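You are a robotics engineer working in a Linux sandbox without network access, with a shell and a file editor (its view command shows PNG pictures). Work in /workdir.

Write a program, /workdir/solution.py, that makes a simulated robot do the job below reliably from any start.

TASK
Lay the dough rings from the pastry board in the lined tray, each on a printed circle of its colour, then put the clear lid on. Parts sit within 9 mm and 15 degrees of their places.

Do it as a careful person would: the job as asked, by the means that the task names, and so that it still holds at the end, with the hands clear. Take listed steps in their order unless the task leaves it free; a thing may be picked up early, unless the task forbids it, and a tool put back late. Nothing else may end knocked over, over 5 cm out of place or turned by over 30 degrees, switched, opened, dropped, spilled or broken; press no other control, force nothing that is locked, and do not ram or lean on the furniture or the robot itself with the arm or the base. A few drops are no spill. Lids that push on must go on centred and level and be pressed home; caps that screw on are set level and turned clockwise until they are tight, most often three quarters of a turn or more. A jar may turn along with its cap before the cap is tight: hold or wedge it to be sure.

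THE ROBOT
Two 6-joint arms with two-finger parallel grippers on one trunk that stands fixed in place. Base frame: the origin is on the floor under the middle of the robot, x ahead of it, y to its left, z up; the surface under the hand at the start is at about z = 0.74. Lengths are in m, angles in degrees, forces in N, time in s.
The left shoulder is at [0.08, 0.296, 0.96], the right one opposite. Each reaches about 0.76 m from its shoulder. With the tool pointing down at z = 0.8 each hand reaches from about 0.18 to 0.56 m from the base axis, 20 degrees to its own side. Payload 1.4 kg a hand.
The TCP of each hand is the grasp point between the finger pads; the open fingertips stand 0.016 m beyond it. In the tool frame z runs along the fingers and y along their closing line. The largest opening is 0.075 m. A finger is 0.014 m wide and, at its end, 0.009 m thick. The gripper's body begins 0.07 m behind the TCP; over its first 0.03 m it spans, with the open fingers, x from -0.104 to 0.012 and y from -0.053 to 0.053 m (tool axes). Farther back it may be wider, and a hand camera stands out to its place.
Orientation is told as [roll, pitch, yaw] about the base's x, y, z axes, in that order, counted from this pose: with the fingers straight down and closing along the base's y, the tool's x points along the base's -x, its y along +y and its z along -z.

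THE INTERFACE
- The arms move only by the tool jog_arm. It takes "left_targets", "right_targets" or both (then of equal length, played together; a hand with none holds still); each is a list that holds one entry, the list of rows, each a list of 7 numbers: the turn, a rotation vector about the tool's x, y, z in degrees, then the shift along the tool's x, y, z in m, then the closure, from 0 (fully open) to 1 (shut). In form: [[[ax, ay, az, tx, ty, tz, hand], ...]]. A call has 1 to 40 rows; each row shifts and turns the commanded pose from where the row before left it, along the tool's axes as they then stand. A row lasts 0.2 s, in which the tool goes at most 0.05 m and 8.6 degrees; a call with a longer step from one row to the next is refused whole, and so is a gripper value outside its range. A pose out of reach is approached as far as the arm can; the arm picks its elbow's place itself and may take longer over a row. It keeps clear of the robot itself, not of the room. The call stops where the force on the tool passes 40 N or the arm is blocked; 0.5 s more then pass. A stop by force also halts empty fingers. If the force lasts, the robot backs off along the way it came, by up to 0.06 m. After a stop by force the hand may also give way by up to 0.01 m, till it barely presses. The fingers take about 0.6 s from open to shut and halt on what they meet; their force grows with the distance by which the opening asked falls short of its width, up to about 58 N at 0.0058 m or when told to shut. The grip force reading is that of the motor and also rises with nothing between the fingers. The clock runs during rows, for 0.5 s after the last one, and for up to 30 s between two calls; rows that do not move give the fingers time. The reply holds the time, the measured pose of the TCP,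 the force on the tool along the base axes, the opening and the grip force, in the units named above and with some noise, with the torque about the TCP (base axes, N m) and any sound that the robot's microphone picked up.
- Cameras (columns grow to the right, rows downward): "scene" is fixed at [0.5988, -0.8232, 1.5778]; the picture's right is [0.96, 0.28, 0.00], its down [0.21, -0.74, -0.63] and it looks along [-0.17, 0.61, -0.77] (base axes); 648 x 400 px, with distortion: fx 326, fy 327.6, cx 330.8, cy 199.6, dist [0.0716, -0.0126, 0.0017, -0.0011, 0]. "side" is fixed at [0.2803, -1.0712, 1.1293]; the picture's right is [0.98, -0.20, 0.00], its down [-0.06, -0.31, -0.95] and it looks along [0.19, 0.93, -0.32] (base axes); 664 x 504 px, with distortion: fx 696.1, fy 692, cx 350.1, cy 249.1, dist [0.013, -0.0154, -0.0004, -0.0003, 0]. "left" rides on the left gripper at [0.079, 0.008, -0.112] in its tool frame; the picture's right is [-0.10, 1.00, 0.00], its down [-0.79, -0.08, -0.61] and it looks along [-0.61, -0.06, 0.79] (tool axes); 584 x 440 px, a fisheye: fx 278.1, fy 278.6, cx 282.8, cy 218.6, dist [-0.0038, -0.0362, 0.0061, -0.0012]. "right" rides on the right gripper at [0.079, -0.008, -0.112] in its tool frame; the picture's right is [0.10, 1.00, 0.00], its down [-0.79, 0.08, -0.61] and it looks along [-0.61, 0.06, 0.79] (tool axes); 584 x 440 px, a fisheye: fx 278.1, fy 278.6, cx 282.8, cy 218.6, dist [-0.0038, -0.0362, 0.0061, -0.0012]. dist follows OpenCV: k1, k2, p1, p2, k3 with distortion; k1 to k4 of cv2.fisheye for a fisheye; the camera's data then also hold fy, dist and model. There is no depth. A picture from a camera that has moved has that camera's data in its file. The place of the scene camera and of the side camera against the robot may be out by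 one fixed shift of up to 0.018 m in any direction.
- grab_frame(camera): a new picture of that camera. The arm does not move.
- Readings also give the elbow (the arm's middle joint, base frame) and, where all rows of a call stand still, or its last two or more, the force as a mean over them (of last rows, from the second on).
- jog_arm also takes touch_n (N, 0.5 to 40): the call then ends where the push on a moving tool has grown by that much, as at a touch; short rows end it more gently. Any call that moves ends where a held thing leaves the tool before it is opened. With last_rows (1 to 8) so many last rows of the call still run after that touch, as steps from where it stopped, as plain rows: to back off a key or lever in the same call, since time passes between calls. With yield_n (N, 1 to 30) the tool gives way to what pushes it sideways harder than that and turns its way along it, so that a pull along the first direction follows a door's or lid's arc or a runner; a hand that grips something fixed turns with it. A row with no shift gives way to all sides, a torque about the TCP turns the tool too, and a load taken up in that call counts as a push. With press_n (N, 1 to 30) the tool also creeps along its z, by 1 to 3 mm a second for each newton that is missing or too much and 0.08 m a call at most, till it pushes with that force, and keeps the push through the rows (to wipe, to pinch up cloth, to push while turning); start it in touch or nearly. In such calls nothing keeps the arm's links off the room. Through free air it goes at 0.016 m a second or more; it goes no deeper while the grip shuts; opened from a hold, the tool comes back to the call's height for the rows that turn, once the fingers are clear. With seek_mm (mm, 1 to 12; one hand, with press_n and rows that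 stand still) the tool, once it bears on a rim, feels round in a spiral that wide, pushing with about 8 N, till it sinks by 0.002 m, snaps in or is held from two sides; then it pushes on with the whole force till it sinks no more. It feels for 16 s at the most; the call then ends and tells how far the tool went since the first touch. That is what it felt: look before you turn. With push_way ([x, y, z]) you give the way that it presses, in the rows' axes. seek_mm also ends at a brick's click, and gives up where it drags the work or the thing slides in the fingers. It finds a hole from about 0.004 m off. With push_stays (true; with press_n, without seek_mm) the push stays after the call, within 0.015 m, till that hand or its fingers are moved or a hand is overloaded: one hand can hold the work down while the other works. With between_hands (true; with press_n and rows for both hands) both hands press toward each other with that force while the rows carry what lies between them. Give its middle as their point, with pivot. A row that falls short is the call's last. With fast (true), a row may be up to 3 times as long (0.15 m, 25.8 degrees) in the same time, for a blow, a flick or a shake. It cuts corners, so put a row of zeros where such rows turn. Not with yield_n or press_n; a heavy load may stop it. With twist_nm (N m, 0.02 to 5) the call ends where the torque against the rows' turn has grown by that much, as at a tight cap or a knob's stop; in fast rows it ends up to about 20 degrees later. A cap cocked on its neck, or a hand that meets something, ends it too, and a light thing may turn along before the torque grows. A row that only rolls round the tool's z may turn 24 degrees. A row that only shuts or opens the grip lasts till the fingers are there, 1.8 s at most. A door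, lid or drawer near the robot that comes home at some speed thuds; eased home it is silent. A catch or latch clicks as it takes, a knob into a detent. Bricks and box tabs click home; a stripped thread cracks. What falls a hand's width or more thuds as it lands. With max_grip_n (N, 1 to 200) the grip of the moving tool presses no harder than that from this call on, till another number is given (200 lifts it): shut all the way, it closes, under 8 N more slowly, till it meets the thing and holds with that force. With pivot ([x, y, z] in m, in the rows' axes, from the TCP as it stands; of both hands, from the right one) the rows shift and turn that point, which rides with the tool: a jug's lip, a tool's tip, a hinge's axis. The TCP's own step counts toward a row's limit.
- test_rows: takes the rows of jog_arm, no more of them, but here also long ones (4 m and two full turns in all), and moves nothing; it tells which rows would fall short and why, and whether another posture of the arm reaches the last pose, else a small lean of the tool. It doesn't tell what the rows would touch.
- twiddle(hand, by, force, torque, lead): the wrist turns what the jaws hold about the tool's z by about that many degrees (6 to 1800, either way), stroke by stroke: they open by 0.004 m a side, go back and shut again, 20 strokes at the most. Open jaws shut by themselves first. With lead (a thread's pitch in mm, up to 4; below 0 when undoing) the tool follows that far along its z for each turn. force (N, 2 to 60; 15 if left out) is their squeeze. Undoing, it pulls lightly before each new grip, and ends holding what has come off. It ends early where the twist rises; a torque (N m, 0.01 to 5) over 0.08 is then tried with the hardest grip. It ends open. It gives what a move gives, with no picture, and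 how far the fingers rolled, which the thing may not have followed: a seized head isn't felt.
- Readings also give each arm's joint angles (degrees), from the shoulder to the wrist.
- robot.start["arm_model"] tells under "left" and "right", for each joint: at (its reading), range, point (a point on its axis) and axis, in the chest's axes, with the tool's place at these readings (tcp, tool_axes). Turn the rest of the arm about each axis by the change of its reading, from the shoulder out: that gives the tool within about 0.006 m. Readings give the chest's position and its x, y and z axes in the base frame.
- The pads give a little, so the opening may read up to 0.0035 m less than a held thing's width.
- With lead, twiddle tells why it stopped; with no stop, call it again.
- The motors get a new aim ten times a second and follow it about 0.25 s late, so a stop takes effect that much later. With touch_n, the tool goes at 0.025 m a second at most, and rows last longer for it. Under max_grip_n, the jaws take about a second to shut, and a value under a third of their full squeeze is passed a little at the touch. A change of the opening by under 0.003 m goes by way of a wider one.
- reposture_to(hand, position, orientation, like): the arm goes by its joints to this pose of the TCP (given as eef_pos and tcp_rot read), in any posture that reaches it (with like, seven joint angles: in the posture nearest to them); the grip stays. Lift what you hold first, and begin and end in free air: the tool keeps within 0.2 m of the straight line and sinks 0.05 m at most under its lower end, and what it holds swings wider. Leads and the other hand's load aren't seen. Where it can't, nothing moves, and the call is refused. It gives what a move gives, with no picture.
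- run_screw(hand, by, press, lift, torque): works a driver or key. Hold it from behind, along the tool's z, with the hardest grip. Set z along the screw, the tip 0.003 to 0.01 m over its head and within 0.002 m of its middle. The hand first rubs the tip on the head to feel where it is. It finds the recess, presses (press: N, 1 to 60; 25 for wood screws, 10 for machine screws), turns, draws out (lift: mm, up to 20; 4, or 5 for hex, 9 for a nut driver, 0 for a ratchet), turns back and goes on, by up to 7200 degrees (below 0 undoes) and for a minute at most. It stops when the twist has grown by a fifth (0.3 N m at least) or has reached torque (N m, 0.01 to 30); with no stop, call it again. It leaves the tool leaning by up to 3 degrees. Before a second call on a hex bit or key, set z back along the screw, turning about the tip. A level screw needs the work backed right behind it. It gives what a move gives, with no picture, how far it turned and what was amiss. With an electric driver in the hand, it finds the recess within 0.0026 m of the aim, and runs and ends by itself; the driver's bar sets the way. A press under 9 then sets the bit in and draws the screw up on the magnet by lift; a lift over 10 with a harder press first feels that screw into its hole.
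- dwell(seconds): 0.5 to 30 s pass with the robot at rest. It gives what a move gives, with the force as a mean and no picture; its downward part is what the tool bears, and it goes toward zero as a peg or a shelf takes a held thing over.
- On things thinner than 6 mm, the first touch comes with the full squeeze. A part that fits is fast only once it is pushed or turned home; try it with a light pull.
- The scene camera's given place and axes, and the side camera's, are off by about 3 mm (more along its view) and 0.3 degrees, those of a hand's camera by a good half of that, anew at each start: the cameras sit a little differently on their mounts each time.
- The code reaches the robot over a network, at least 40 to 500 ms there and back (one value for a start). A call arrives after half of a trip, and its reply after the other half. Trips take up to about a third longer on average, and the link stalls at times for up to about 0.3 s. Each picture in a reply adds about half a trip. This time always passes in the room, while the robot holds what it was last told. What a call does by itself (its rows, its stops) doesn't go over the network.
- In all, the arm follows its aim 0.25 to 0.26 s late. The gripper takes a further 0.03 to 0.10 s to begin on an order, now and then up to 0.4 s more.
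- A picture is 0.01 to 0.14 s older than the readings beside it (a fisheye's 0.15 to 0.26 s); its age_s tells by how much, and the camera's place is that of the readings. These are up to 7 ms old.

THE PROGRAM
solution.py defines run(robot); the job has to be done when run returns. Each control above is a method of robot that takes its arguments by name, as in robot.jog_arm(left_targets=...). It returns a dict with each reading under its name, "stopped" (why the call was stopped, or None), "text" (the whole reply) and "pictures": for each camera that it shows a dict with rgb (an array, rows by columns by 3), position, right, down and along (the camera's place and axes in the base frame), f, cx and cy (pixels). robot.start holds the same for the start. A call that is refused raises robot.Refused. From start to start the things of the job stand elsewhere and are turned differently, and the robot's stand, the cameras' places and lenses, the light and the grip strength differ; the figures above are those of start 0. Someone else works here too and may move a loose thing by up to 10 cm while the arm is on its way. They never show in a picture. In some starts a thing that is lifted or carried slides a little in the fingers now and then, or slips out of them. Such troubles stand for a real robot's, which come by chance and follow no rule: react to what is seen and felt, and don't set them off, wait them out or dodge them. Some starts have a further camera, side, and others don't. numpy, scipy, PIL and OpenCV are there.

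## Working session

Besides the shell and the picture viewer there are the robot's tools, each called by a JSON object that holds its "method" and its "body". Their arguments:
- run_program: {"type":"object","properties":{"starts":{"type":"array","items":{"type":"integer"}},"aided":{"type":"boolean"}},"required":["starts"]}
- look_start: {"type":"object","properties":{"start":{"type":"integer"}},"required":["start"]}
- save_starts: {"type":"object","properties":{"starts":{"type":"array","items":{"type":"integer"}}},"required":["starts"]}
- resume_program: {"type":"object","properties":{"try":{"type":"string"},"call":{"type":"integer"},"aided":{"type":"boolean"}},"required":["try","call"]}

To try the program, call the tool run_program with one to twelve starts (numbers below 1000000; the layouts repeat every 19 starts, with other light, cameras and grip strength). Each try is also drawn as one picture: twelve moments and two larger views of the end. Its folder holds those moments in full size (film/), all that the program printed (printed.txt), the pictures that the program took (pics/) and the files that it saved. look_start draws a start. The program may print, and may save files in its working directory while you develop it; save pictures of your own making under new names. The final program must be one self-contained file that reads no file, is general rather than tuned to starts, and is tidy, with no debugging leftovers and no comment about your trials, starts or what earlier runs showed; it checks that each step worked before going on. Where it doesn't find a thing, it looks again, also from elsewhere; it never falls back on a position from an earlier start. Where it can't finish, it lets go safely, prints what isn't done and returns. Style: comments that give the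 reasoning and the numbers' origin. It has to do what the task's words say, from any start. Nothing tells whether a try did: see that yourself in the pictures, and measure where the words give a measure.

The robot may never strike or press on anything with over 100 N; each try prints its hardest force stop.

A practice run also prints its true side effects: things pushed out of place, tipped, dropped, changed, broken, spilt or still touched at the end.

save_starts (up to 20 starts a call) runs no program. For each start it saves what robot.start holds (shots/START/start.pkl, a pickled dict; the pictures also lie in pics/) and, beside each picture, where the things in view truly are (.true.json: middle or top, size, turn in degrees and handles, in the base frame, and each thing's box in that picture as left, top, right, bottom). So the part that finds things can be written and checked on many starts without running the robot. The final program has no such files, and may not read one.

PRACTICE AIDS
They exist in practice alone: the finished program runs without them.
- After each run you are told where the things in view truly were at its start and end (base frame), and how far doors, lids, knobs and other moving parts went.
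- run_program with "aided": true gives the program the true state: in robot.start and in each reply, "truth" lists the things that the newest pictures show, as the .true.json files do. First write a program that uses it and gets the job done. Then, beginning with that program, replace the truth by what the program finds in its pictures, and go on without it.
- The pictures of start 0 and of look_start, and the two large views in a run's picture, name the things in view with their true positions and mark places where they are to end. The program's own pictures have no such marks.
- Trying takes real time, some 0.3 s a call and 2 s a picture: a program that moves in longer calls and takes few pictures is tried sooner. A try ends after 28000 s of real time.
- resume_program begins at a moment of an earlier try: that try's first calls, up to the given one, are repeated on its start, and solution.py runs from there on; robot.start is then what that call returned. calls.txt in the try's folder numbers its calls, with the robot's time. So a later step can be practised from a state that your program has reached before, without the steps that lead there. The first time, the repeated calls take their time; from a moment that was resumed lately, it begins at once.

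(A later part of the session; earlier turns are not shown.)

{"method": "run_program", "body": {"starts": [0,3,4,6,7,9,12,13,17,10]}}

```text
start 0: the program ran to its end; ended at 143 s after 80 calls; force stops 0; side effects: none; picture: runs/019_start0/film.png
truly, at the start (base frame, m): lined tray middle [0.454, -0.203, 0.761], turned -90.0 degrees; plain dough ring middle [0.267, 0.255, 0.757], turned -88.0 degrees; plain dough ring middle [0.417, -0.009, 0.757], turned 1.0 degrees; plain dough ring middle [0.344, 0.304, 0.748], turned 10.0 degrees; plain dough ring middle [0.287, 0.079, 0.757], turned -136.0 degrees; plain dough ring middle [0.636, -0.022, 0.748], turned 149.0 degrees; cocoa dough ring middle [0.358, 0.223, 0.757], turned -2.0 degrees; cocoa dough ring middle [0.502, -0.013, 0.757], turned -143.0 degrees; cocoa dough ring middle [0.288, 0.151, 0.757], turned 157.0 degrees; cocoa dough ring middle [0.359, 0.078, 0.757], turned 132.0 degrees; cocoa dough ring middle [0.436, 0.176, 0.757], turned -47.0 degrees; pandan dough ring middle [0.287, 0.007, 0.757], turned -69.0 degrees; pandan dough ring middle [0.478, 0.31, 0.748], turned -128.0 degrees; pandan dough ring middle [0.688, 0.164, 0.748], turned 67.0 degrees; pandan dough ring middle [0.666, 0.252, 0.748], turned 47.0 degrees; pandan dough ring middle [0.431, 0.079, 0.757], turned 40.0 degrees
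truly, at the end (base frame, m): lined tray middle [0.454, -0.203, 0.761], turned -90.0 degrees; plain dough ring middle [0.267, 0.255, 0.757], turned -88.0 degrees; plain dough ring middle [0.417, -0.009, 0.757], turned 1.0 degrees; plain dough ring middle [0.344, 0.304, 0.748], turned 10.0 degrees; plain dough ring middle [0.287, 0.079, 0.757], turned -136.0 degrees; plain dough ring middle [0.636, -0.022, 0.748], turned 149.0 degrees; cocoa dough ring middle [0.358, 0.223, 0.757], turned -2.0 degrees; cocoa dough ring middle [0.502, -0.013, 0.757], turned -143.0 degrees; cocoa dough ring middle [0.288, 0.151, 0.757], turned 157.0 degrees; cocoa dough ring middle [0.359, 0.078, 0.757], turned 132.0 degrees; cocoa dough ring middle [0.436, 0.176, 0.757], turned -47.0 degrees; pandan dough ring middle [0.287, 0.007, 0.757], turned -69.0 degrees; pandan dough ring middle [0.478, 0.31, 0.748], turned -128.0 degrees; pandan dough ring middle [0.688, 0.164, 0.748], turned 67.0 degrees; pandan dough ring middle [0.666, 0.252, 0.748], turned 47.0 degrees; pandan dough ring middle [0.431, 0.079, 0.757], turned 40.0 degrees
drop at 0.5
80 Setback: injected drop
[] tries 1
before press [array([-0.1, -0.2,  0.1]), array([ 0.1,  0.2, -0.2])]
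8 tip z 0.8107 [-2.8, -0.4, 10.3] {}
25 tip z 0.8080 [-7.3, -2.0, 25.7] {}
ip_force: 19.5
right_joint angles: [13.7, 35.9, 0.0, 92.5, 42.0, 92.1, 11.4]
right_elbow: [0.2316, -0.2587, 1.1727]
right joints allow a turn about the tool's z of: [110.0, -130.0]
chest position: [-0.0004, 0.0001, 0.9599]
chest axes: [[1.0, 0.0, 0.0005], [0.0, 1.0, -0.0001], [-0.0005, 0.0001, 1.0]]
after press [array([-0.4, -0.1,  0.1]), array([ 0.2,  0.4, -0.2])]
sounds []

start 3: the program ran to its end; ended at 131 s after 80 calls; force stops 0; side effects: none; picture: runs/019_start3/film.png
truly, at the start (base frame, m): lined tray middle [0.509, -0.189, 0.761], turned -91.0 degrees; plain dough ring middle [0.337, 0.223, 0.757], turned 90.0 degrees; plain dough ring middle [0.409, 0.007, 0.757], turned -161.0 degrees; plain dough ring middle [0.498, 0.213, 0.757], turned -106.0 degrees; plain dough ring middle [0.337, 0.079, 0.757], turned -136.0 degrees; plain dough ring middle [0.609, 0.119, 0.753], turned -118.0 degrees; cocoa dough ring middle [0.411, 0.31, 0.748], turned -173.0 degrees; cocoa dough ring middle [0.74, 0.121, 0.748], turned 151.0 degrees; cocoa dough ring middle [0.338, 0.151, 0.757], turned 157.0 degrees; cocoa dough ring middle [0.409, 0.078, 0.757], turned 132.0 degrees; cocoa dough ring middle [0.33, 0.304, 0.748], turned -156.0 degrees; pandan dough ring middle [0.337, 0.007, 0.757], turned -69.0 degrees; pandan dough ring middle [0.505, 0.323, 0.748], turned -74.0 degrees; pandan dough ring middle [0.661, 0.011, 0.748], turned 108.0 degrees; pandan dough ring middle [0.63, 0.313, 0.748], turned -13.0 degrees; pandan dough ring middle [0.497, 0.012, 0.757], turned 168.0 degrees
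truly, at the end (base frame, m): lined tray middle [0.509, -0.189, 0.761], turned -91.0 degrees; plain dough ring middle [0.337, 0.223, 0.757], turned 90.0 degrees; plain dough ring middle [0.409, 0.007, 0.757], turned -161.0 degrees; plain dough ring middle [0.498, 0.213, 0.757], turned -106.0 degrees; plain dough ring middle [0.337, 0.079, 0.757], turned -136.0 degrees; plain dough ring middle [0.609, 0.119, 0.753], turned -118.0 degrees; cocoa dough ring middle [0.411, 0.31, 0.748], turned -173.0 degrees; cocoa dough ring middle [0.74, 0.121, 0.748], turned 151.0 degrees; cocoa dough ring middle [0.338, 0.151, 0.757], turned 157.0 degrees; cocoa dough ring middle [0.409, 0.078, 0.757], turned 132.0 degrees; cocoa dough ring middle [0.33, 0.304, 0.748], turned -156.0 degrees; pandan dough ring middle [0.337, 0.007, 0.757], turned -69.0 degrees; pandan dough ring middle [0.505, 0.323, 0.748], turned -74.0 degrees; pandan dough ring middle [0.661, 0.011, 0.748], turned 108.0 degrees; pandan dough ring middle [0.63, 0.313, 0.748], turned -13.0 degrees; pandan dough ring middle [0.497, 0.012, 0.757], turned 168.0 degrees
drop at 0.9
76 Setback: injected drop
[] tries 1
before press [array([ 0.1, -0.2, -0.2]), array([-0.2, -0.6,  0.6])]
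8 tip z 0.8100 [-5.2, -2.4, 10.0] {}
25 tip z 0.8042 [-10.4, -3.2, 25.0] {}
ip_force: 18.1
right_joint angles: [13.9, 47.6, 0.0, 72.2, 48.5, 90.8, 11.0]
right_elbow: [0.2686, -0.2511, 1.1373]
right joints allow a turn about the tool's z of: [110.0, -130.0]
chest position: [-0.0005, 0.0001, 0.9599]
chest axes: [[1.0, 0.0, 0.0006], [0.0, 1.0, -0.0001], [-0.0006, 0.0001, 1.0]]
after press [array([-0.3, -0. , -0.1]), array([ 0.1, -0.4,  1.2])]
sounds []

start 4: the program ran to its end; ended at 137 s after 80 calls; force stops 0; side effects: none; picture: runs/019_start4/film.png
truly, at the start (base frame, m): lined tray middle [0.484, -0.203, 0.761], turned -89.0 degrees; plain dough ring middle [0.3, 0.233, 0.757], turned -9.0 degrees; plain dough ring middle [0.45, -0.003, 0.757], turned 9.0 degrees; plain dough ring middle [0.52, 0.301, 0.748], turned -11.0 degrees; plain dough ring middle [0.337, 0.079, 0.757], turned -136.0 degrees; plain dough ring middle [0.644, 0.025, 0.748], turned -70.0 degrees; cocoa dough ring middle [0.314, 0.337, 0.748], turned 163.0 degrees; cocoa dough ring middle [0.648, 0.302, 0.748], turned -80.0 degrees; cocoa dough ring middle [0.338, 0.151, 0.757], turned 157.0 degrees; cocoa dough ring middle [0.459, 0.077, 0.757], turned -6.0 degrees; cocoa dough ring middle [0.369, 0.246, 0.757], turned 2.0 degrees; pandan dough ring middle [0.541, 0.072, 0.757], turned -92.0 degrees; pandan dough ring middle [0.481, 0.223, 0.757], turned -94.0 degrees; pandan dough ring middle [0.756, 0.035, 0.748], turned -166.0 degrees; pandan dough ring middle [0.409, 0.151, 0.757], turned 65.0 degrees; pandan dough ring middle [0.519, 0.144, 0.757], turned -88.0 degrees
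truly, at the end (base frame, m): lined tray middle [0.484, -0.203, 0.761], turned -89.0 degrees; plain dough ring middle [0.3, 0.233, 0.757], turned -9.0 degrees; plain dough ring middle [0.45, -0.003, 0.757], turned 9.0 degrees; plain dough ring middle [0.52, 0.301, 0.748], turned -11.0 degrees; plain dough ring middle [0.337, 0.079, 0.757], turned -136.0 degrees; plain dough ring middle [0.644, 0.025, 0.748], turned -70.0 degrees; cocoa dough ring middle [0.314, 0.337, 0.748], turned 163.0 degrees; cocoa dough ring middle [0.648, 0.302, 0.748], turned -80.0 degrees; cocoa dough ring middle [0.338, 0.151, 0.757], turned 157.0 degrees; cocoa dough ring middle [0.459, 0.077, 0.757], turned -6.0 degrees; cocoa dough ring middle [0.369, 0.246, 0.757], turned 2.0 degrees; pandan dough ring middle [0.541, 0.072, 0.757], turned -92.0 degrees; pandan dough ring middle [0.481, 0.223, 0.757], turned -94.0 degrees; pandan dough ring middle [0.756, 0.035, 0.748], turned -166.0 degrees; pandan dough ring middle [0.409, 0.151, 0.757], turned 65.0 degrees; pandan dough ring middle [0.519, 0.144, 0.757], turned -88.0 degrees
drop at 0.5
77 Setback: injected drop
[] tries 1
before press [array([ 0.1, -0.2, -0.2]), array([-0.4, -0.4,  0.1])]
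8 tip z 0.8137 [0.7, 0.5, 10.3] {}
25 tip z 0.8107 [-10.0, -3.3, 25.0] {}
_grip_force: 14.7
right_joint angles: [12.2, 41.8, 0.0, 82.5, 46.2, 90.7, 12.8]
right_elbow: [0.2528, -0.259, 1.1571]
right joints allow a turn about the tool's z of: [100.0, -130.0]
chest position: [-0.0005, 0.0002, 0.96]
chest axes: [[1.0, 0.0, 0.0005], [0.0, 1.0, -0.0001], [-0.0005, 0.0001, 1.0]]
after press [array([-0.1, -0. , -0.2]), array([-0.4,  0. ,  0.8])]
sounds []

start 6: the program ran to its end; ended at 142 s after 82 calls; force stops 0; side effects: none; picture: runs/019_start6/film.png
truly, at the start (base frame, m): lined tray middle [0.52, -0.095, 0.761], turned -90.0 degrees; plain dough ring middle [0.387, 0.323, 0.757], turned 90.0 degrees; plain dough ring middle [0.459, 0.107, 0.757], turned -161.0 degrees; plain dough ring middle [0.489, 0.459, 0.748], turned 139.0 degrees; plain dough ring middle [0.358, 0.168, 0.757], turned -13.0 degrees; plain dough ring middle [0.539, 0.167, 0.757], turned 82.0 degrees; cocoa dough ring middle [0.627, 0.451, 0.748], turned 96.0 degrees; cocoa dough ring middle [0.568, 0.081, 0.757], turned 4.0 degrees; cocoa dough ring middle [0.388, 0.251, 0.757], turned 157.0 degrees; cocoa dough ring middle [0.459, 0.178, 0.757], turned 132.0 degrees; cocoa dough ring middle [0.748, 0.086, 0.748], turned -20.0 degrees; pandan dough ring middle [0.336, 0.084, 0.754], turned -93.0 degrees; pandan dough ring middle [0.504, 0.283, 0.757], turned 12.0 degrees; pandan dough ring middle [0.775, 0.372, 0.748], turned -4.0 degrees; pandan dough ring middle [0.715, 0.19, 0.748], turned 23.0 degrees; pandan dough ring middle [0.399, 0.461, 0.748], turned -32.0 degrees
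truly, at the end (base frame, m): lined tray middle [0.52, -0.095, 0.761], turned -90.0 degrees; plain dough ring middle [0.387, 0.323, 0.757], turned 90.0 degrees; plain dough ring middle [0.459, 0.107, 0.757], turned -161.0 degrees; plain dough ring middle [0.489, 0.459, 0.748], turned 139.0 degrees; plain dough ring middle [0.358, 0.168, 0.757], turned -13.0 degrees; plain dough ring middle [0.539, 0.167, 0.757], turned 82.0 degrees; cocoa dough ring middle [0.627, 0.451, 0.748], turned 96.0 degrees; cocoa dough ring middle [0.568, 0.081, 0.757], turned 4.0 degrees; cocoa dough ring middle [0.388, 0.251, 0.757], turned 157.0 degrees; cocoa dough ring middle [0.459, 0.178, 0.757], turned 132.0 degrees; cocoa dough ring middle [0.748, 0.086, 0.748], turned -20.0 degrees; pandan dough ring middle [0.336, 0.084, 0.754], turned -93.0 degrees; pandan dough ring middle [0.504, 0.283, 0.757], turned 12.0 degrees; pandan dough ring middle [0.775, 0.372, 0.748], turned -4.0 degrees; pandan dough ring middle [0.715, 0.19, 0.748], turned 23.0 degrees; pandan dough ring middle [0.399, 0.461, 0.748], turned -32.0 degrees
drop at 0.65
79 Setback: injected drop
[] tries 1
before press [array([ 0. , -0.2,  0.2]), array([0.3, 1.1, 0.9])]
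8 tip z 0.8106 [-4.6, -2.4, 8.8] {}
25 tip z 0.8056 [-11.3, -4.6, 23.4] {}
002
right_grip_force: 18.3
right_joint angles: [23.7, 61.9, 0.0, 45.5, 63.4, 93.4, 23.4]
right_elbow: [0.294, -0.1974, 1.0839]
right joints allow a turn about the tool's z of: [90.0, -140.0]
chest position: [-0.0006, 0.0, 0.9601]
chest axes: [[1.0, 0.0, 0.0006], [0.0, 1.0, 0.0], [-0.0006, 0.0, 1.0]]
after press [array([-0.4, -0.1,  0.2]), array([0.6, 1.3, 1.2])]
sounds []

start 7: the program ran to its end; ended at 132 s after 82 calls; force stops 0; side effects: none; picture: runs/019_start7/film.png
truly, at the start (base frame, m): lined tray middle [0.504, -0.204, 0.761], turned -91.0 degrees; plain dough ring middle [0.474, 0.353, 0.748], turned -16.0 degrees; plain dough ring middle [0.566, 0.025, 0.757], turned -58.0 degrees; plain dough ring middle [0.481, 0.151, 0.757], turned -27.0 degrees; plain dough ring middle [0.315, 0.078, 0.757], turned -5.0 degrees; plain dough ring middle [0.67, 0.079, 0.748], turned -136.0 degrees; cocoa dough ring middle [0.408, 0.223, 0.757], turned -2.0 degrees; cocoa dough ring middle [0.481, 0.006, 0.757], turned 107.0 degrees; cocoa dough ring middle [0.332, 0.195, 0.757], turned -168.0 degrees; cocoa dough ring middle [0.409, 0.078, 0.757], turned 132.0 degrees; cocoa dough ring middle [0.604, 0.24, 0.754], turned 28.0 degrees; pandan dough ring middle [0.279, -0.01, 0.753], turned 166.0 degrees; pandan dough ring middle [0.299, 0.305, 0.748], turned -82.0 degrees; pandan dough ring middle [0.553, 0.151, 0.757], turned -119.0 degrees; pandan dough ring middle [0.392, 0.338, 0.748], turned 100.0 degrees; pandan dough ring middle [0.747, -0.068, 0.748], turned 47.0 degrees
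truly, at the end (base frame, m): lined tray middle [0.504, -0.204, 0.761], turned -91.0 degrees; plain dough ring middle [0.474, 0.353, 0.748], turned -16.0 degrees; plain dough ring middle [0.566, 0.025, 0.757], turned -58.0 degrees; plain dough ring middle [0.481, 0.151, 0.757], turned -27.0 degrees; plain dough ring middle [0.315, 0.078, 0.757], turned -5.0 degrees; plain dough ring middle [0.67, 0.079, 0.748], turned -136.0 degrees; cocoa dough ring middle [0.408, 0.223, 0.757], turned -2.0 degrees; cocoa dough ring middle [0.481, 0.006, 0.757], turned 107.0 degrees; cocoa dough ring middle [0.332, 0.195, 0.757], turned -168.0 degrees; cocoa dough ring middle [0.409, 0.078, 0.757], turned 132.0 degrees; cocoa dough ring middle [0.604, 0.24, 0.754], turned 28.0 degrees; pandan dough ring middle [0.279, -0.01, 0.753], turned 166.0 degrees; pandan dough ring middle [0.299, 0.305, 0.748], turned -82.0 degrees; pandan dough ring middle [0.553, 0.151, 0.757], turned -119.0 degrees; pandan dough ring middle [0.392, 0.338, 0.748], turned 100.0 degrees; pandan dough ring middle [0.747, -0.068, 0.748], turned 47.0 degrees
drop at 0.8
74 Setback: injected drop
[] tries 1
before press [array([ 0.1, -0.1, -0.1]), array([-0.1, -2.8,  0.6])]
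8 tip z 0.8160 [0.6, -0.6, 10.6] {}
25 tip z 0.8126 [-9.4, -2.6, 24.2] {}
ip_force: 16.1
right_joint angles: [12.8, 45.6, 0.0, 75.4, 48.0, 94.5, 10.6]
right_elbow: [0.2637, -0.2547, 1.1441]
right joints allow a turn about the tool's z of: [110.0, -130.0]
chest position: [-0.0008, 0.0001, 0.9601]
chest axes: [[1.0, 0.0, 0.0006], [0.0, 1.0, -0.0001], [-0.0006, 0.0001, 1.0]]
after press [array([-0.3,  0.1, -0. ]), array([-0.2, -2.6,  1.7])]
sounds []

start 9: the program ran to its end; ended at 154 s after 82 calls; force stops 0; side effects: none; picture: runs/019_start9/film.png
truly, at the start (base frame, m): lined tray middle [0.47, -0.195, 0.761], turned -90.0 degrees; plain dough ring middle [0.312, 0.196, 0.757], turned -68.0 degrees; plain dough ring middle [0.409, 0.007, 0.757], turned -161.0 degrees; plain dough ring middle [0.481, 0.151, 0.757], turned -27.0 degrees; plain dough ring middle [0.304, 0.089, 0.757], turned -36.0 degrees; plain dough ring middle [0.595, 0.001, 0.757], turned 170.0 degrees; cocoa dough ring middle [0.408, 0.223, 0.757], turned -2.0 degrees; cocoa dough ring middle [0.577, 0.1, 0.757], turned -98.0 degrees; cocoa dough ring middle [0.419, 0.318, 0.748], turned 95.0 degrees; cocoa dough ring middle [0.409, 0.078, 0.757], turned 132.0 degrees; cocoa dough ring middle [0.606, 0.269, 0.754], turned 131.0 degrees; pandan dough ring middle [0.312, -0.011, 0.757], turned 61.0 degrees; pandan dough ring middle [0.481, 0.223, 0.757], turned -94.0 degrees; pandan dough ring middle [0.732, 0.162, 0.748], turned 43.0 degrees; pandan dough ring middle [0.309, 0.358, 0.748], turned -63.0 degrees; pandan dough ring middle [0.687, 0.007, 0.748], turned 3.0 degrees
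truly, at the end (base frame, m): lined tray middle [0.47, -0.195, 0.761], turned -90.0 degrees; plain dough ring middle [0.312, 0.196, 0.757], turned -68.0 degrees; plain dough ring middle [0.409, 0.007, 0.757], turned -161.0 degrees; plain dough ring middle [0.481, 0.151, 0.757], turned -27.0 degrees; plain dough ring middle [0.304, 0.089, 0.757], turned -36.0 degrees; plain dough ring middle [0.595, 0.001, 0.757], turned 170.0 degrees; cocoa dough ring middle [0.408, 0.223, 0.757], turned -2.0 degrees; cocoa dough ring middle [0.577, 0.1, 0.757], turned -98.0 degrees; cocoa dough ring middle [0.419, 0.318, 0.748], turned 95.0 degrees; cocoa dough ring middle [0.409, 0.078, 0.757], turned 132.0 degrees; cocoa dough ring middle [0.606, 0.269, 0.754], turned 131.0 degrees; pandan dough ring middle [0.312, -0.011, 0.757], turned 61.0 degrees; pandan dough ring middle [0.481, 0.223, 0.757], turned -94.0 degrees; pandan dough ring middle [0.732, 0.162, 0.748], turned 43.0 degrees; pandan dough ring middle [0.309, 0.358, 0.748], turned -63.0 degrees; pandan dough ring middle [0.687, 0.007, 0.748], turned 3.0 degrees
drop at 0.2
83 Setback: injected drop
[] tries 1
before press [array([ 0.3, -0.1,  0.2]), array([-0.2,  1.2, -0.1])]
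8 tip z 0.8124 [1.2, 0.6, 10.7] {}
25 tip z 0.8099 [-9.6, -1.7, 25.2] {}
grip_force: 19.8
right_joint angles: [14.5, 40.1, 0.0, 85.4, 45.9, 94.0, 15.1]
right_elbow: [0.2451, -0.2543, 1.1641]
right joints allow a turn about the tool's z of: [100.0, -140.0]
chest position: [-0.0005, 0.0001, 0.96]
chest axes: [[1.0, 0.0, 0.0005], [0.0, 1.0, -0.0001], [-0.0005, 0.0001, 1.0]]
after press [array([ 0.2, -0.1,  0.2]), array([0.1, 1.4, 0. ])]
sounds []

start 12: the program ran to its end; ended at 179 s after 98 calls; force stops 1, the hardest at 40 N; side effects: prove lid is still touched; picture: runs/019_start12/film.png
truly, at the start (base frame, m): lined tray middle [0.595, -0.208, 0.761], turned -91.0 degrees; plain dough ring middle [0.731, 0.246, 0.748], turned 158.0 degrees; plain dough ring middle [0.459, 0.007, 0.757], turned -161.0 degrees; plain dough ring middle [0.591, 0.336, 0.748], turned -137.0 degrees; plain dough ring middle [0.53, 0.243, 0.757], turned -94.0 degrees; plain dough ring middle [0.569, -0.012, 0.757], turned 83.0 degrees; cocoa dough ring middle [0.458, 0.223, 0.757], turned -2.0 degrees; cocoa dough ring middle [0.724, -0.011, 0.748], turned 132.0 degrees; cocoa dough ring middle [0.388, 0.151, 0.757], turned 157.0 degrees; cocoa dough ring middle [0.459, 0.078, 0.757], turned 132.0 degrees; cocoa dough ring middle [0.604, 0.223, 0.757], turned 174.0 degrees; pandan dough ring middle [0.387, 0.007, 0.757], turned -69.0 degrees; pandan dough ring middle [0.366, 0.345, 0.748], turned -153.0 degrees; pandan dough ring middle [0.363, 0.234, 0.757], turned -119.0 degrees; pandan dough ring middle [0.779, 0.102, 0.748], turned -73.0 degrees; pandan dough ring middle [0.531, 0.079, 0.757], turned 40.0 degrees
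truly, at the end (base frame, m): lined tray middle [0.595, -0.208, 0.761], turned -91.0 degrees; plain dough ring middle [0.731, 0.246, 0.748], turned 158.0 degrees; plain dough ring middle [0.459, 0.007, 0.757], turned -161.0 degrees; plain dough ring middle [0.591, 0.336, 0.748], turned -137.0 degrees; plain dough ring middle [0.53, 0.243, 0.757], turned -94.0 degrees; plain dough ring middle [0.569, -0.012, 0.757], turned 83.0 degrees; cocoa dough ring middle [0.458, 0.223, 0.757], turned -2.0 degrees; cocoa dough ring middle [0.724, -0.011, 0.748], turned 132.0 degrees; cocoa dough ring middle [0.388, 0.151, 0.757], turned 157.0 degrees; cocoa dough ring middle [0.459, 0.078, 0.757], turned 132.0 degrees; cocoa dough ring middle [0.604, 0.223, 0.757], turned 174.0 degrees; pandan dough ring middle [0.387, 0.007, 0.757], turned -69.0 degrees; pandan dough ring middle [0.366, 0.345, 0.748], turned -153.0 degrees; pandan dough ring middle [0.363, 0.234, 0.757], turned -119.0 degrees; pandan dough ring middle [0.779, 0.102, 0.748], turned -73.0 degrees; pandan dough ring middle [0.531, 0.079, 0.757], turned 40.0 degrees
drop at 0.5
86 Setback: injected drop
97 Setback: the lid is not where it was
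117 Setback: the right arm stopped: stopped in row 9 (right hand): the held thing left the tool; the commanded pose is now 
127 Setback: the lid is not where it was
[] tries 1
before press [array([-0.1, -0. , -0.1]), array([2.2, 0.6, 0. ])]
Traceback (most recent call last):
  File "solution.py", line 1848, in run
    try: _run(ROB)
         ~~~~^^^^^
  File "solution.py", line 1785, in run
    job.travel(arm,raised(T,.05)); arm.go(T,stride=.01); z0=carry(arm.tool,FINGERTIP)[2]
                                   ~~~~~~^^^^^^^^^^^^^^
  File "solution.py", line 1043, in go
    self.follow(path, free)
    ~~~~~~~~~~~^^^^^^^^^^^^
  File "solution.py", line 1831, in follow2
    q0=s.q.copy(); follow(s,path,free)
                   ~~~~~~^^^^^^^^^^^^^
  File "solution.py", line 1030, in follow
    self.send(rows[first:first + 40])
    ~~~~~~~~~^^^^^^^^^^^^^^^^^^^^^^^^
  File "solution.py", line 970, in send
    raise Setback(f"the {self.hand} arm stopped: {trouble}")
<run_path>.Setback: the right arm stopped: stopped in row 5 (right hand): the force on the tool passed its limit at 40 N (the readings are from after the stop); the commanded pose is now the measured one

start 13: the program ran to its end; ended at 129 s after 78 calls; force stops 1, the hardest at 40 N; side effects: prove lid is still touched; picture: runs/019_start13/film.png
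truly, at the start (base frame, m): lined tray middle [0.482, -0.197, 0.761], turned -90.0 degrees; plain dough ring middle [0.315, 0.166, 0.757], turned 68.0 degrees; plain dough ring middle [0.48, -0.013, 0.757], turned 90.0 degrees; plain dough ring middle [0.43, 0.139, 0.757], turned -172.0 degrees; plain dough ring middle [0.337, 0.079, 0.757], turned -136.0 degrees; plain dough ring middle [0.674, 0.259, 0.748], turned -134.0 degrees; cocoa dough ring middle [0.408, 0.223, 0.757], turned -2.0 degrees; cocoa dough ring middle [0.755, 0.043, 0.748], turned -110.0 degrees; cocoa dough ring middle [0.322, 0.342, 0.748], turned 97.0 degrees; cocoa dough ring middle [0.413, 0.336, 0.748], turned -163.0 degrees; cocoa dough ring middle [0.571, -0.011, 0.757], turned 21.0 degrees; pandan dough ring middle [0.337, 0.007, 0.757], turned -69.0 degrees; pandan dough ring middle [0.554, 0.3, 0.748], turned -54.0 degrees; pandan dough ring middle [0.553, 0.152, 0.757], turned -119.0 degrees; pandan dough ring middle [0.654, -0.002, 0.748], turned 73.0 degrees; pandan dough ring middle [0.55, 0.076, 0.757], turned -5.0 degrees
truly, at the end (base frame, m): lined tray middle [0.482, -0.197, 0.761], turned -90.0 degrees; plain dough ring middle [0.315, 0.166, 0.757], turned 68.0 degrees; plain dough ring middle [0.48, -0.013, 0.757], turned 90.0 degrees; plain dough ring middle [0.43, 0.139, 0.757], turned -172.0 degrees; plain dough ring middle [0.337, 0.079, 0.757], turned -136.0 degrees; plain dough ring middle [0.674, 0.259, 0.748], turned -134.0 degrees; cocoa dough ring middle [0.408, 0.223, 0.757], turned -2.0 degrees; cocoa dough ring middle [0.755, 0.043, 0.748], turned -110.0 degrees; cocoa dough ring middle [0.322, 0.342, 0.748], turned 97.0 degrees; cocoa dough ring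 middle [0.413, 0.336, 0.748], turned -163.0 degrees; cocoa dough ring middle [0.571, -0.011, 0.757], turned 21.0 degrees; pandan dough ring middle [0.337, 0.007, 0.757], turned -69.0 degrees; pandan dough ring middle [0.554, 0.3, 0.748], turned -54.0 degrees; pandan dough ring middle [0.553, 0.152, 0.757], turned -119.0 degrees; pandan dough ring middle [0.654, -0.002, 0.748], turned 73.0 degrees; pandan dough ring middle [0.55, 0.076, 0.757], turned -5.0 degrees
drop at 0.8
77 Setback: injected drop
[] tries 1
before press [array([-0. , -0.2, -0.1]), array([ 0.3, -2.5, -0.4])]
8 tip z 0.8130 [0.8, 0.9, 9.7] {}
25 tip z 0.8111 [-8.1, -1.0, 24.9] {}
ip_force: 14.4
right_joint angles: [12.6, 44.4, 0.0, 77.9, 51.2, 92.0, 11.0]
right_elbow: [0.2585, -0.2558, 1.1504]
right joints allow a turn about the tool's z of: [110.0, -130.0]
chest position: [-0.0005, 0.0002, 0.9599]
chest axes: [[1.0, 0.0, 0.0005], [0.0, 1.0, -0.0001], [-0.0005, 0.0001, 1.0]]
Traceback (most recent call last):
  File "solution.py", line 1848, in run
    try: _run(ROB)
         ~~~~^^^^^
  File "solution.py", line 1790, in run
    lid=job.find_lid(); print('after press',[v*k for v,k in zip(difference(job.lid_seat(lid),lid),(1/DEG,1000))])
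  File "solution.py", line 1885, in _fl4
    return _fl3(s)
  File "solution.py", line 1478, in find_lid
    self.travel(arm, station)
    ~~~~~~~~~~~^^^^^^^^^^^^^^
  File "solution.py", line 1311, in travel
    arm.go(*self.rise(arm))
    ~~~~~~^^^^^^^^^^^^^^^^^
  File "solution.py", line 1043, in go
    self.follow(path, free)
    ~~~~~~~~~~~^^^^^^^^^^^^
  File "solution.py", line 1831, in follow2
    q0=s.q.copy(); follow(s,path,free)
                   ~~~~~~^^^^^^^^^^^^^
  File "solution.py", line 1030, in follow
    self.send(rows[first:first + 40])
    ~~~~~~~~~^^^^^^^^^^^^^^^^^^^^^^^^
  File "solution.py", line 970, in send
    raise Setback(f"the {self.hand} arm stopped: {trouble}")
<run_path>.Setback: the right arm stopped: stopped in row 3 (right hand): the force on the tool passed its limit at 40 N (the readings are from after the stop); the commanded pose is now the measured one

start 17: the program ran to its end; ended at 149 s after 80 calls; force stops 0; side effects: none; picture: runs/019_start17/film.png
truly, at the start (base frame, m): lined tray middle [0.385, -0.182, 0.761], turned -85.0 degrees; plain dough ring middle [0.237, 0.273, 0.757], turned 90.0 degrees; plain dough ring middle [0.29, 0.035, 0.757], turned 177.0 degrees; plain dough ring middle [0.357, 0.401, 0.748], turned 62.0 degrees; plain dough ring middle [0.265, 0.375, 0.748], turned -16.0 degrees; plain dough ring middle [0.453, 0.129, 0.757], turned -52.0 degrees; cocoa dough ring middle [0.308, 0.273, 0.757], turned -2.0 degrees; cocoa dough ring middle [0.381, 0.056, 0.757], turned 107.0 degrees; cocoa dough ring middle [0.189, 0.191, 0.755], turned -91.0 degrees; cocoa dough ring middle [0.309, 0.128, 0.757], turned 132.0 degrees; cocoa dough ring middle [0.46, 0.322,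 0.755], turned 86.0 degrees; pandan dough ring middle [0.189, 0.116, 0.755], turned 128.0 degrees; pandan dough ring middle [0.669, 0.044, 0.748], turned 13.0 degrees; pandan dough ring middle [0.421, 0.238, 0.757], turned 33.0 degrees; pandan dough ring middle [0.309, 0.201, 0.757], turned 65.0 degrees; pandan dough ring middle [0.381, 0.129, 0.757], turned 40.0 degrees
truly, at the end (base frame, m): lined tray middle [0.385, -0.182, 0.761], turned -85.0 degrees; plain dough ring middle [0.237, 0.273, 0.757], turned 90.0 degrees; plain dough ring middle [0.29, 0.035, 0.757], turned 177.0 degrees; plain dough ring middle [0.357, 0.401, 0.748], turned 62.0 degrees; plain dough ring middle [0.265, 0.375, 0.748], turned -16.0 degrees; plain dough ring middle [0.453, 0.129, 0.757], turned -52.0 degrees; cocoa dough ring middle [0.308, 0.273, 0.757], turned -2.0 degrees; cocoa dough ring middle [0.381, 0.056, 0.757], turned 107.0 degrees; cocoa dough ring middle [0.189, 0.191, 0.755], turned -91.0 degrees; cocoa dough ring middle [0.309, 0.128, 0.757], turned 132.0 degrees; cocoa dough ring middle [0.46, 0.322, 0.755], turned 86.0 degrees; pandan dough ring middle [0.189, 0.116, 0.755], turned 128.0 degrees; pandan dough ring middle [0.669, 0.044, 0.748], turned 13.0 degrees; pandan dough ring middle [0.421, 0.238, 0.757], turned 33.0 degrees; pandan dough ring middle [0.309, 0.201, 0.757], turned 65.0 degrees; pandan dough ring middle [0.381, 0.129, 0.757], turned 40.0 degrees
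drop at 0.0
80 Setback: injected drop
[] tries 1
before press [array([-0.1, -0.3,  0. ]), array([0.7, 0.1, 0. ])]
8 tip z 0.8097 [-2.0, -1.5, 9.8] {}
25 tip z 0.8082 [-6.8, -2.4, 24.5] {}
ip_force: 18.4
right_joint angles: [18.6, 24.3, 0.0, 110.6, 35.2, 90.9, 17.6]
right_elbow: [0.181, -0.2594, 1.2016]
right joints allow a turn about the tool's z of: [100.0, -140.0]
chest position: [-0.0004, 0.0001, 0.9599]
chest axes: [[1.0, 0.0, 0.0004], [0.0, 1.0, -0.0001], [-0.0004, 0.0001, 1.0]]
after press [array([-0.7, -0. ,  0.1]), array([0.9, 0.8, 0.9])]
sounds []

start 10: the program ran to its end; ended at 134 s after 81 calls; force stops 0; side effects: none; picture: runs/019_start10/film.png
truly, at the start (base frame, m): lined tray middle [0.374, -0.15, 0.761], turned -92.0 degrees; plain dough ring middle [0.204, 0.297, 0.757], turned -162.0 degrees; plain dough ring middle [0.309, 0.057, 0.757], turned -161.0 degrees; plain dough ring middle [0.381, 0.201, 0.757], turned -27.0 degrees; plain dough ring middle [0.237, 0.129, 0.757], turned -136.0 degrees; plain dough ring middle [0.549, 0.175, 0.748], turned 104.0 degrees; cocoa dough ring middle [0.308, 0.273, 0.757], turned -2.0 degrees; cocoa dough ring middle [0.398, 0.033, 0.757], turned 21.0 degrees; cocoa dough ring middle [0.238, 0.201, 0.757], turned 157.0 degrees; cocoa dough ring middle [0.309, 0.128, 0.757], turned 132.0 degrees; cocoa dough ring middle [0.517, 0.396, 0.748], turned -145.0 degrees; pandan dough ring middle [0.237, 0.057, 0.757], turned -69.0 degrees; pandan dough ring middle [0.642, -0.035, 0.748], turned 2.0 degrees; pandan dough ring middle [0.453, 0.201, 0.757], turned -119.0 degrees; pandan dough ring middle [0.364, 0.369, 0.748], turned 62.0 degrees; pandan dough ring middle [0.381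, 0.129, 0.757], turned 40.0 degrees
truly, at the end (base frame, m): lined tray middle [0.374, -0.15, 0.761], turned -91.0 degrees; plain dough ring middle [0.204, 0.297, 0.757], turned -162.0 degrees; plain dough ring middle [0.309, 0.057, 0.757], turned -161.0 degrees; plain dough ring middle [0.381, 0.201, 0.757], turned -27.0 degrees; plain dough ring middle [0.237, 0.129, 0.757], turned -136.0 degrees; plain dough ring middle [0.549, 0.175, 0.748], turned 104.0 degrees; cocoa dough ring middle [0.308, 0.273, 0.757], turned -2.0 degrees; cocoa dough ring middle [0.398, 0.033, 0.757], turned 21.0 degrees; cocoa dough ring middle [0.238, 0.201, 0.757], turned 157.0 degrees; cocoa dough ring middle [0.309, 0.128, 0.757], turned 132.0 degrees; cocoa dough ring middle [0.517, 0.396, 0.748], turned -145.0 degrees; pandan dough ring middle [0.237, 0.057, 0.757], turned -69.0 degrees; pandan dough ring middle [0.642, -0.035, 0.748], turned 2.0 degrees; pandan dough ring middle [0.453, 0.201, 0.757], turned -119.0 degrees; pandan dough ring middle [0.364, 0.369, 0.748], turned 62.0 degrees; pandan dough ring middle [0.381, 0.129, 0.757], turned 40.0 degrees
drop at 0.2
72 Setback: injected drop
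[] tries 1
before press [array([-0.2, -0.1, -0. ]), array([-0.4,  0.1,  0.4])]
8 tip z 0.8089 [-4.4, -3.7, 10.6] {}
25 tip z 0.8053 [-6.9, -3.9, 25.7] {}
grip_force: 17.1
right_joint angles: [26.8, 21.8, 0.0, 113.7, 31.5, 94.9, 25.0]
right_elbow: [0.1635, -0.245, 1.206]
right joints allow a turn about the tool's z of: [90.0, -150.0]
chest position: [-0.0004, 0.0003, 0.9601]
chest axes: [[1.0, 0.0, 0.0004], [0.0, 1.0, -0.0001], [-0.0004, 0.0001, 1.0]]
after press [array([-0.3,  0.2,  0.1]), array([-0.2,  0.3,  0.6])]
sounds []
```

```bash
cd /workdir/runs && sed -n '/LIDSITS/,$p' 019_start12/events.txt | grep -v "^ *File\|^    " | cut -c1-170 | head -75; ls 019_start12 019_start12/film
```

```text
 31    61 LIDSITS False [ -65.1 -289.4  -33.3] [ 0.3 -0.1 -0.5]
 33    66   fitlid [ 513.3 -500.1  749. ] [ 0.2  0.1 -2.7] change [ 0.   1.2 -1.2] [-0.1  0.2 -0. ]
 33    66   see r (4, 4) 15 T [ 0.5 -0.2  0.1]
 35    69   fitlid [ 513.6 -499.9  749.2] [ 0.   0.2 -2.6] change [-0.2  0.4  0.2] [-0.1  0.1  0.1]
 35    69   see r (0, 0) 15 T [0. 0. 0.]
 36    71   trim [-0.5  1.1 -0.2] -> [-0.5  1.1 -0.2] 0
 37    74   grip 0.0199 37.2 at [ 513.1 -499.4  761.2]
 40    82   grip 0.0499 0.1 at [ 574.5 -364.7  856.4]
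 41    86   grip 0.0 0.0 at [ 579.1 -365.7  861.5]
 41    86 SETBACK injected drop
 47    93   fitlid [ 581.  -382.6  759.1] [11.5 -0.3 -3.8] change [-1.5 -8.3  9.6] [11.5 -0.  -0.8]
 47    93   fitlid [ 586.4 -383.6  760.1] [12.3 -0.4 -3.7] change [ 5.4 -0.4  1.1] [ 0.8 -0.   0. ]
 47    93   see r (15, 15) 15 T [-0.1  0.5  0.2]
 47    93 LIDSITS False [   2.5 -169.1  -23.2] [12.3 -0.1 -1.6]
 49    97   fitlid none
 49    97 SETBACK the lid is not where it was
 53   102   fitlid none
 53   102   fitlid [ 571.7 -377.7  780. ] [15.7 -0.5 -3.6] change [  5.5 -15.9  -2. ] [15.7 -0.1 -0.6]
 53   102   fitlid [ 571.7 -377.8  780.1] [16.  -0.5 -3.6] change [-0.1 -0.1  0.1] [ 0.2  0.  -0. ]
 53   102   see r (13, 13) 15 T [ 0.3 -0.3 -0.1]
 53   102 LIDSITS False [ -12.4 -165.2   -3.5] [15.9 -0.2 -1.6]
 55   106   fitlid [ 571.3 -377.5  779.4] [16.1 -0.4 -3.6] change [-0.7  0.4 -0.8] [ 0.1  0.1 -0. ]
 55   106   see r (10, 10) 15 T [ 0.4 -0.5  0.1]
 57   109   fitlid [ 571.6 -376.4  780.3] [16.2 -0.4 -3.5] change [-0.2  1.5  0. ] [0.2 0.2 0.1]
 57   109   see r (6, 6) 15 T [ 1.1  0.9 -1.5]
 58   112   trim [-0.3  0.8 -0. ] -> [-0.3  0.8 -0. ] 0
 59   114   grip 0.0199 37.6 at [ 571.8 -378.   789.6]
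 60   117 SETBACK the right arm stopped: stopped in row 9 (right hand): the held thing left the tool; the commanded pose is now the measured one
 66   124   fitlid [ 584.5 -372.3  760.8] [11.6 -0.4 -3.3] change [-2.3 -9.2 11.3] [11.6 -0.1 -0.3]
 66   124   fitlid [ 583.8 -373.   762.1] [12.7 -0.6 -3.1] change [-0.6 -0.5  1.4] [ 1.1 -0.2  0.2]
 66   124   see r (13, 13) 15 T [0.  0.3 0.1]
 66   124 LIDSITS False [  -1.  -160.8  -21.3] [12.7 -0.5 -1.2]
 68   127   fitlid none
 68   127 SETBACK the lid is not where it was
 72   133   fitlid none
 72   133   fitlid [ 575.5 -369.5  780.9] [16.5 -0.6 -3.2] change [  6.7 -16.1  -1.1] [16.5 -0.1 -0.2]
 72   133   fitlid [ 575.3 -369.4  780.9] [16.8 -0.6 -3.1] change [-0.2  0.1  0.1] [0.2 0.  0. ]
 72   133   see r (14, 14) 15 T [0.6 0.3 0. ]
 72   133 LIDSITS False [  -9.8 -158.6   -2.5] [16.7 -0.3 -1.4]
 74   137   fitlid [ 575.5 -368.9  780.7] [17.  -0.5 -3.1] change [-0.4  0.3 -0.3] [ 0.3  0.1 -0. ]
 74   137   see r (9, 9) 15 T [ 0.4 -0.  -0. ]
 76   140   fitlid [ 575.5 -369.5  781. ] [17.  -0.4 -3.1] change [-0.4 -0.4  0.4] [ 0.   0.2 -0.1]
 76   140   see r (6, 6) 15 T [0.1 0.4 0.4]
 77   143   trim [1.3 0.2 1.3] -> [1.3 0.2 1.3] 0
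 78   145   grip 0.0199 37.1 at [ 576.8 -373.2  794. ]
 80   148   fitlid [ 579.2 -370.6  837.2] [-0.1 -0.5 -3.4] change [ 0.9  0.2 -0.4] [ 0.2 -0.1 -0. ]
 80   148   see r (8, 8) 15 T [-0.7  0.  -1.6]
 82   150   fitlid [ 578.8 -370.8  838.6] [-0.  -0.3 -3.3] change [-0.1  0.1  0. ] [ 0.  0. -0.]
 82   150   see r (9, 9) 15 T [0.8 0.  1.8]
 84   154   fitlid [ 593.2 -211.3  841.6] [ 0.1 -0.2 -1.7] change [ 0.3  0.  -0.1] [-0.1 -0.   0. ]
 84   154   see r (13, 13) 15 T [-0.3  0.2 -0.6]
 86   157   fitlid [ 596.6 -209.5  815.2] [ 0.2 -0.6 -1.7] change [ 0.  -0.  -0.1] [-0.  0. -0.]
 86   157   see r (9, 9) 15 T [ 0.  -0.   0.3]
 88   159   fitlid [ 592.1 -209.9  794.6] [ 0.1 -0.1 -1.6] change [ 0.1  0.  -0. ] [-0.  -0.   0.1]
 88   159   see r (10, 10) 15 T [-0.  0.  0.]
 88   159   trim [ 0.1 -0.2 -1.2  0.1 -0.3 -1.5] -> [ 0.1 -0.2 -1.2  0.1 -0.3 -1.5] 0
 91   165   grip 0.0447 0.1 at [ 596.8 -209.9  794.4]
 94   170   fitlid [ 595.8 -208.4  781. ] [ 1.  -0.5 -2.7] change [-33.7 -12.2  31.5] [ 1.1 -0.4  9.3]
 94   170   fitlid [ 594.2 -209.6  783.4] [ 0.1  0.  -1.9] change [-1.5 -1.2  2.5] [-0.9  0.5  0.7]
 94   170   see r (22, 22) 15 T [ 0.4  1.  -0.3]
 94   170 LIDSITS True [ 2.4  0.6 -0.3] [ 0.  -0.  -0.1]
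 96   172   fitlid none
 96   172   fitlid [ 593.4 -209.1  783. ] [-0.   0.2 -1.7] change [-2.1 -2.6  1. ] [-0.1  0.2  1.3]
 96   172   fitlid [ 593.4 -209.   783. ] [-0.1  0.1 -1.7] change [-0.   0.1  0.1] [-0. -0.  0.]
 96   172   see r (22, 23) 15 T [0.9 0.6 0.3]
Traceback (most recent call last):
<run_path>.Setback: the right arm stopped: stopped in row 5 (right hand): the force on the tool passed its limit at 40 N (the readings are from after the stop); the comma

019_start12:
calls.txt
events.txt
film
film.png
log.pkl
pics
printed.txt
solution.py

019_start12/film:
00_0s.png
01_15s.png
02_37s.png
03_50s.png
04_66s.png
05_77s.png
06_97s.png
07_109s.png
08_124s.png
09_140s.png
10_168s.png
11_179s.png
```

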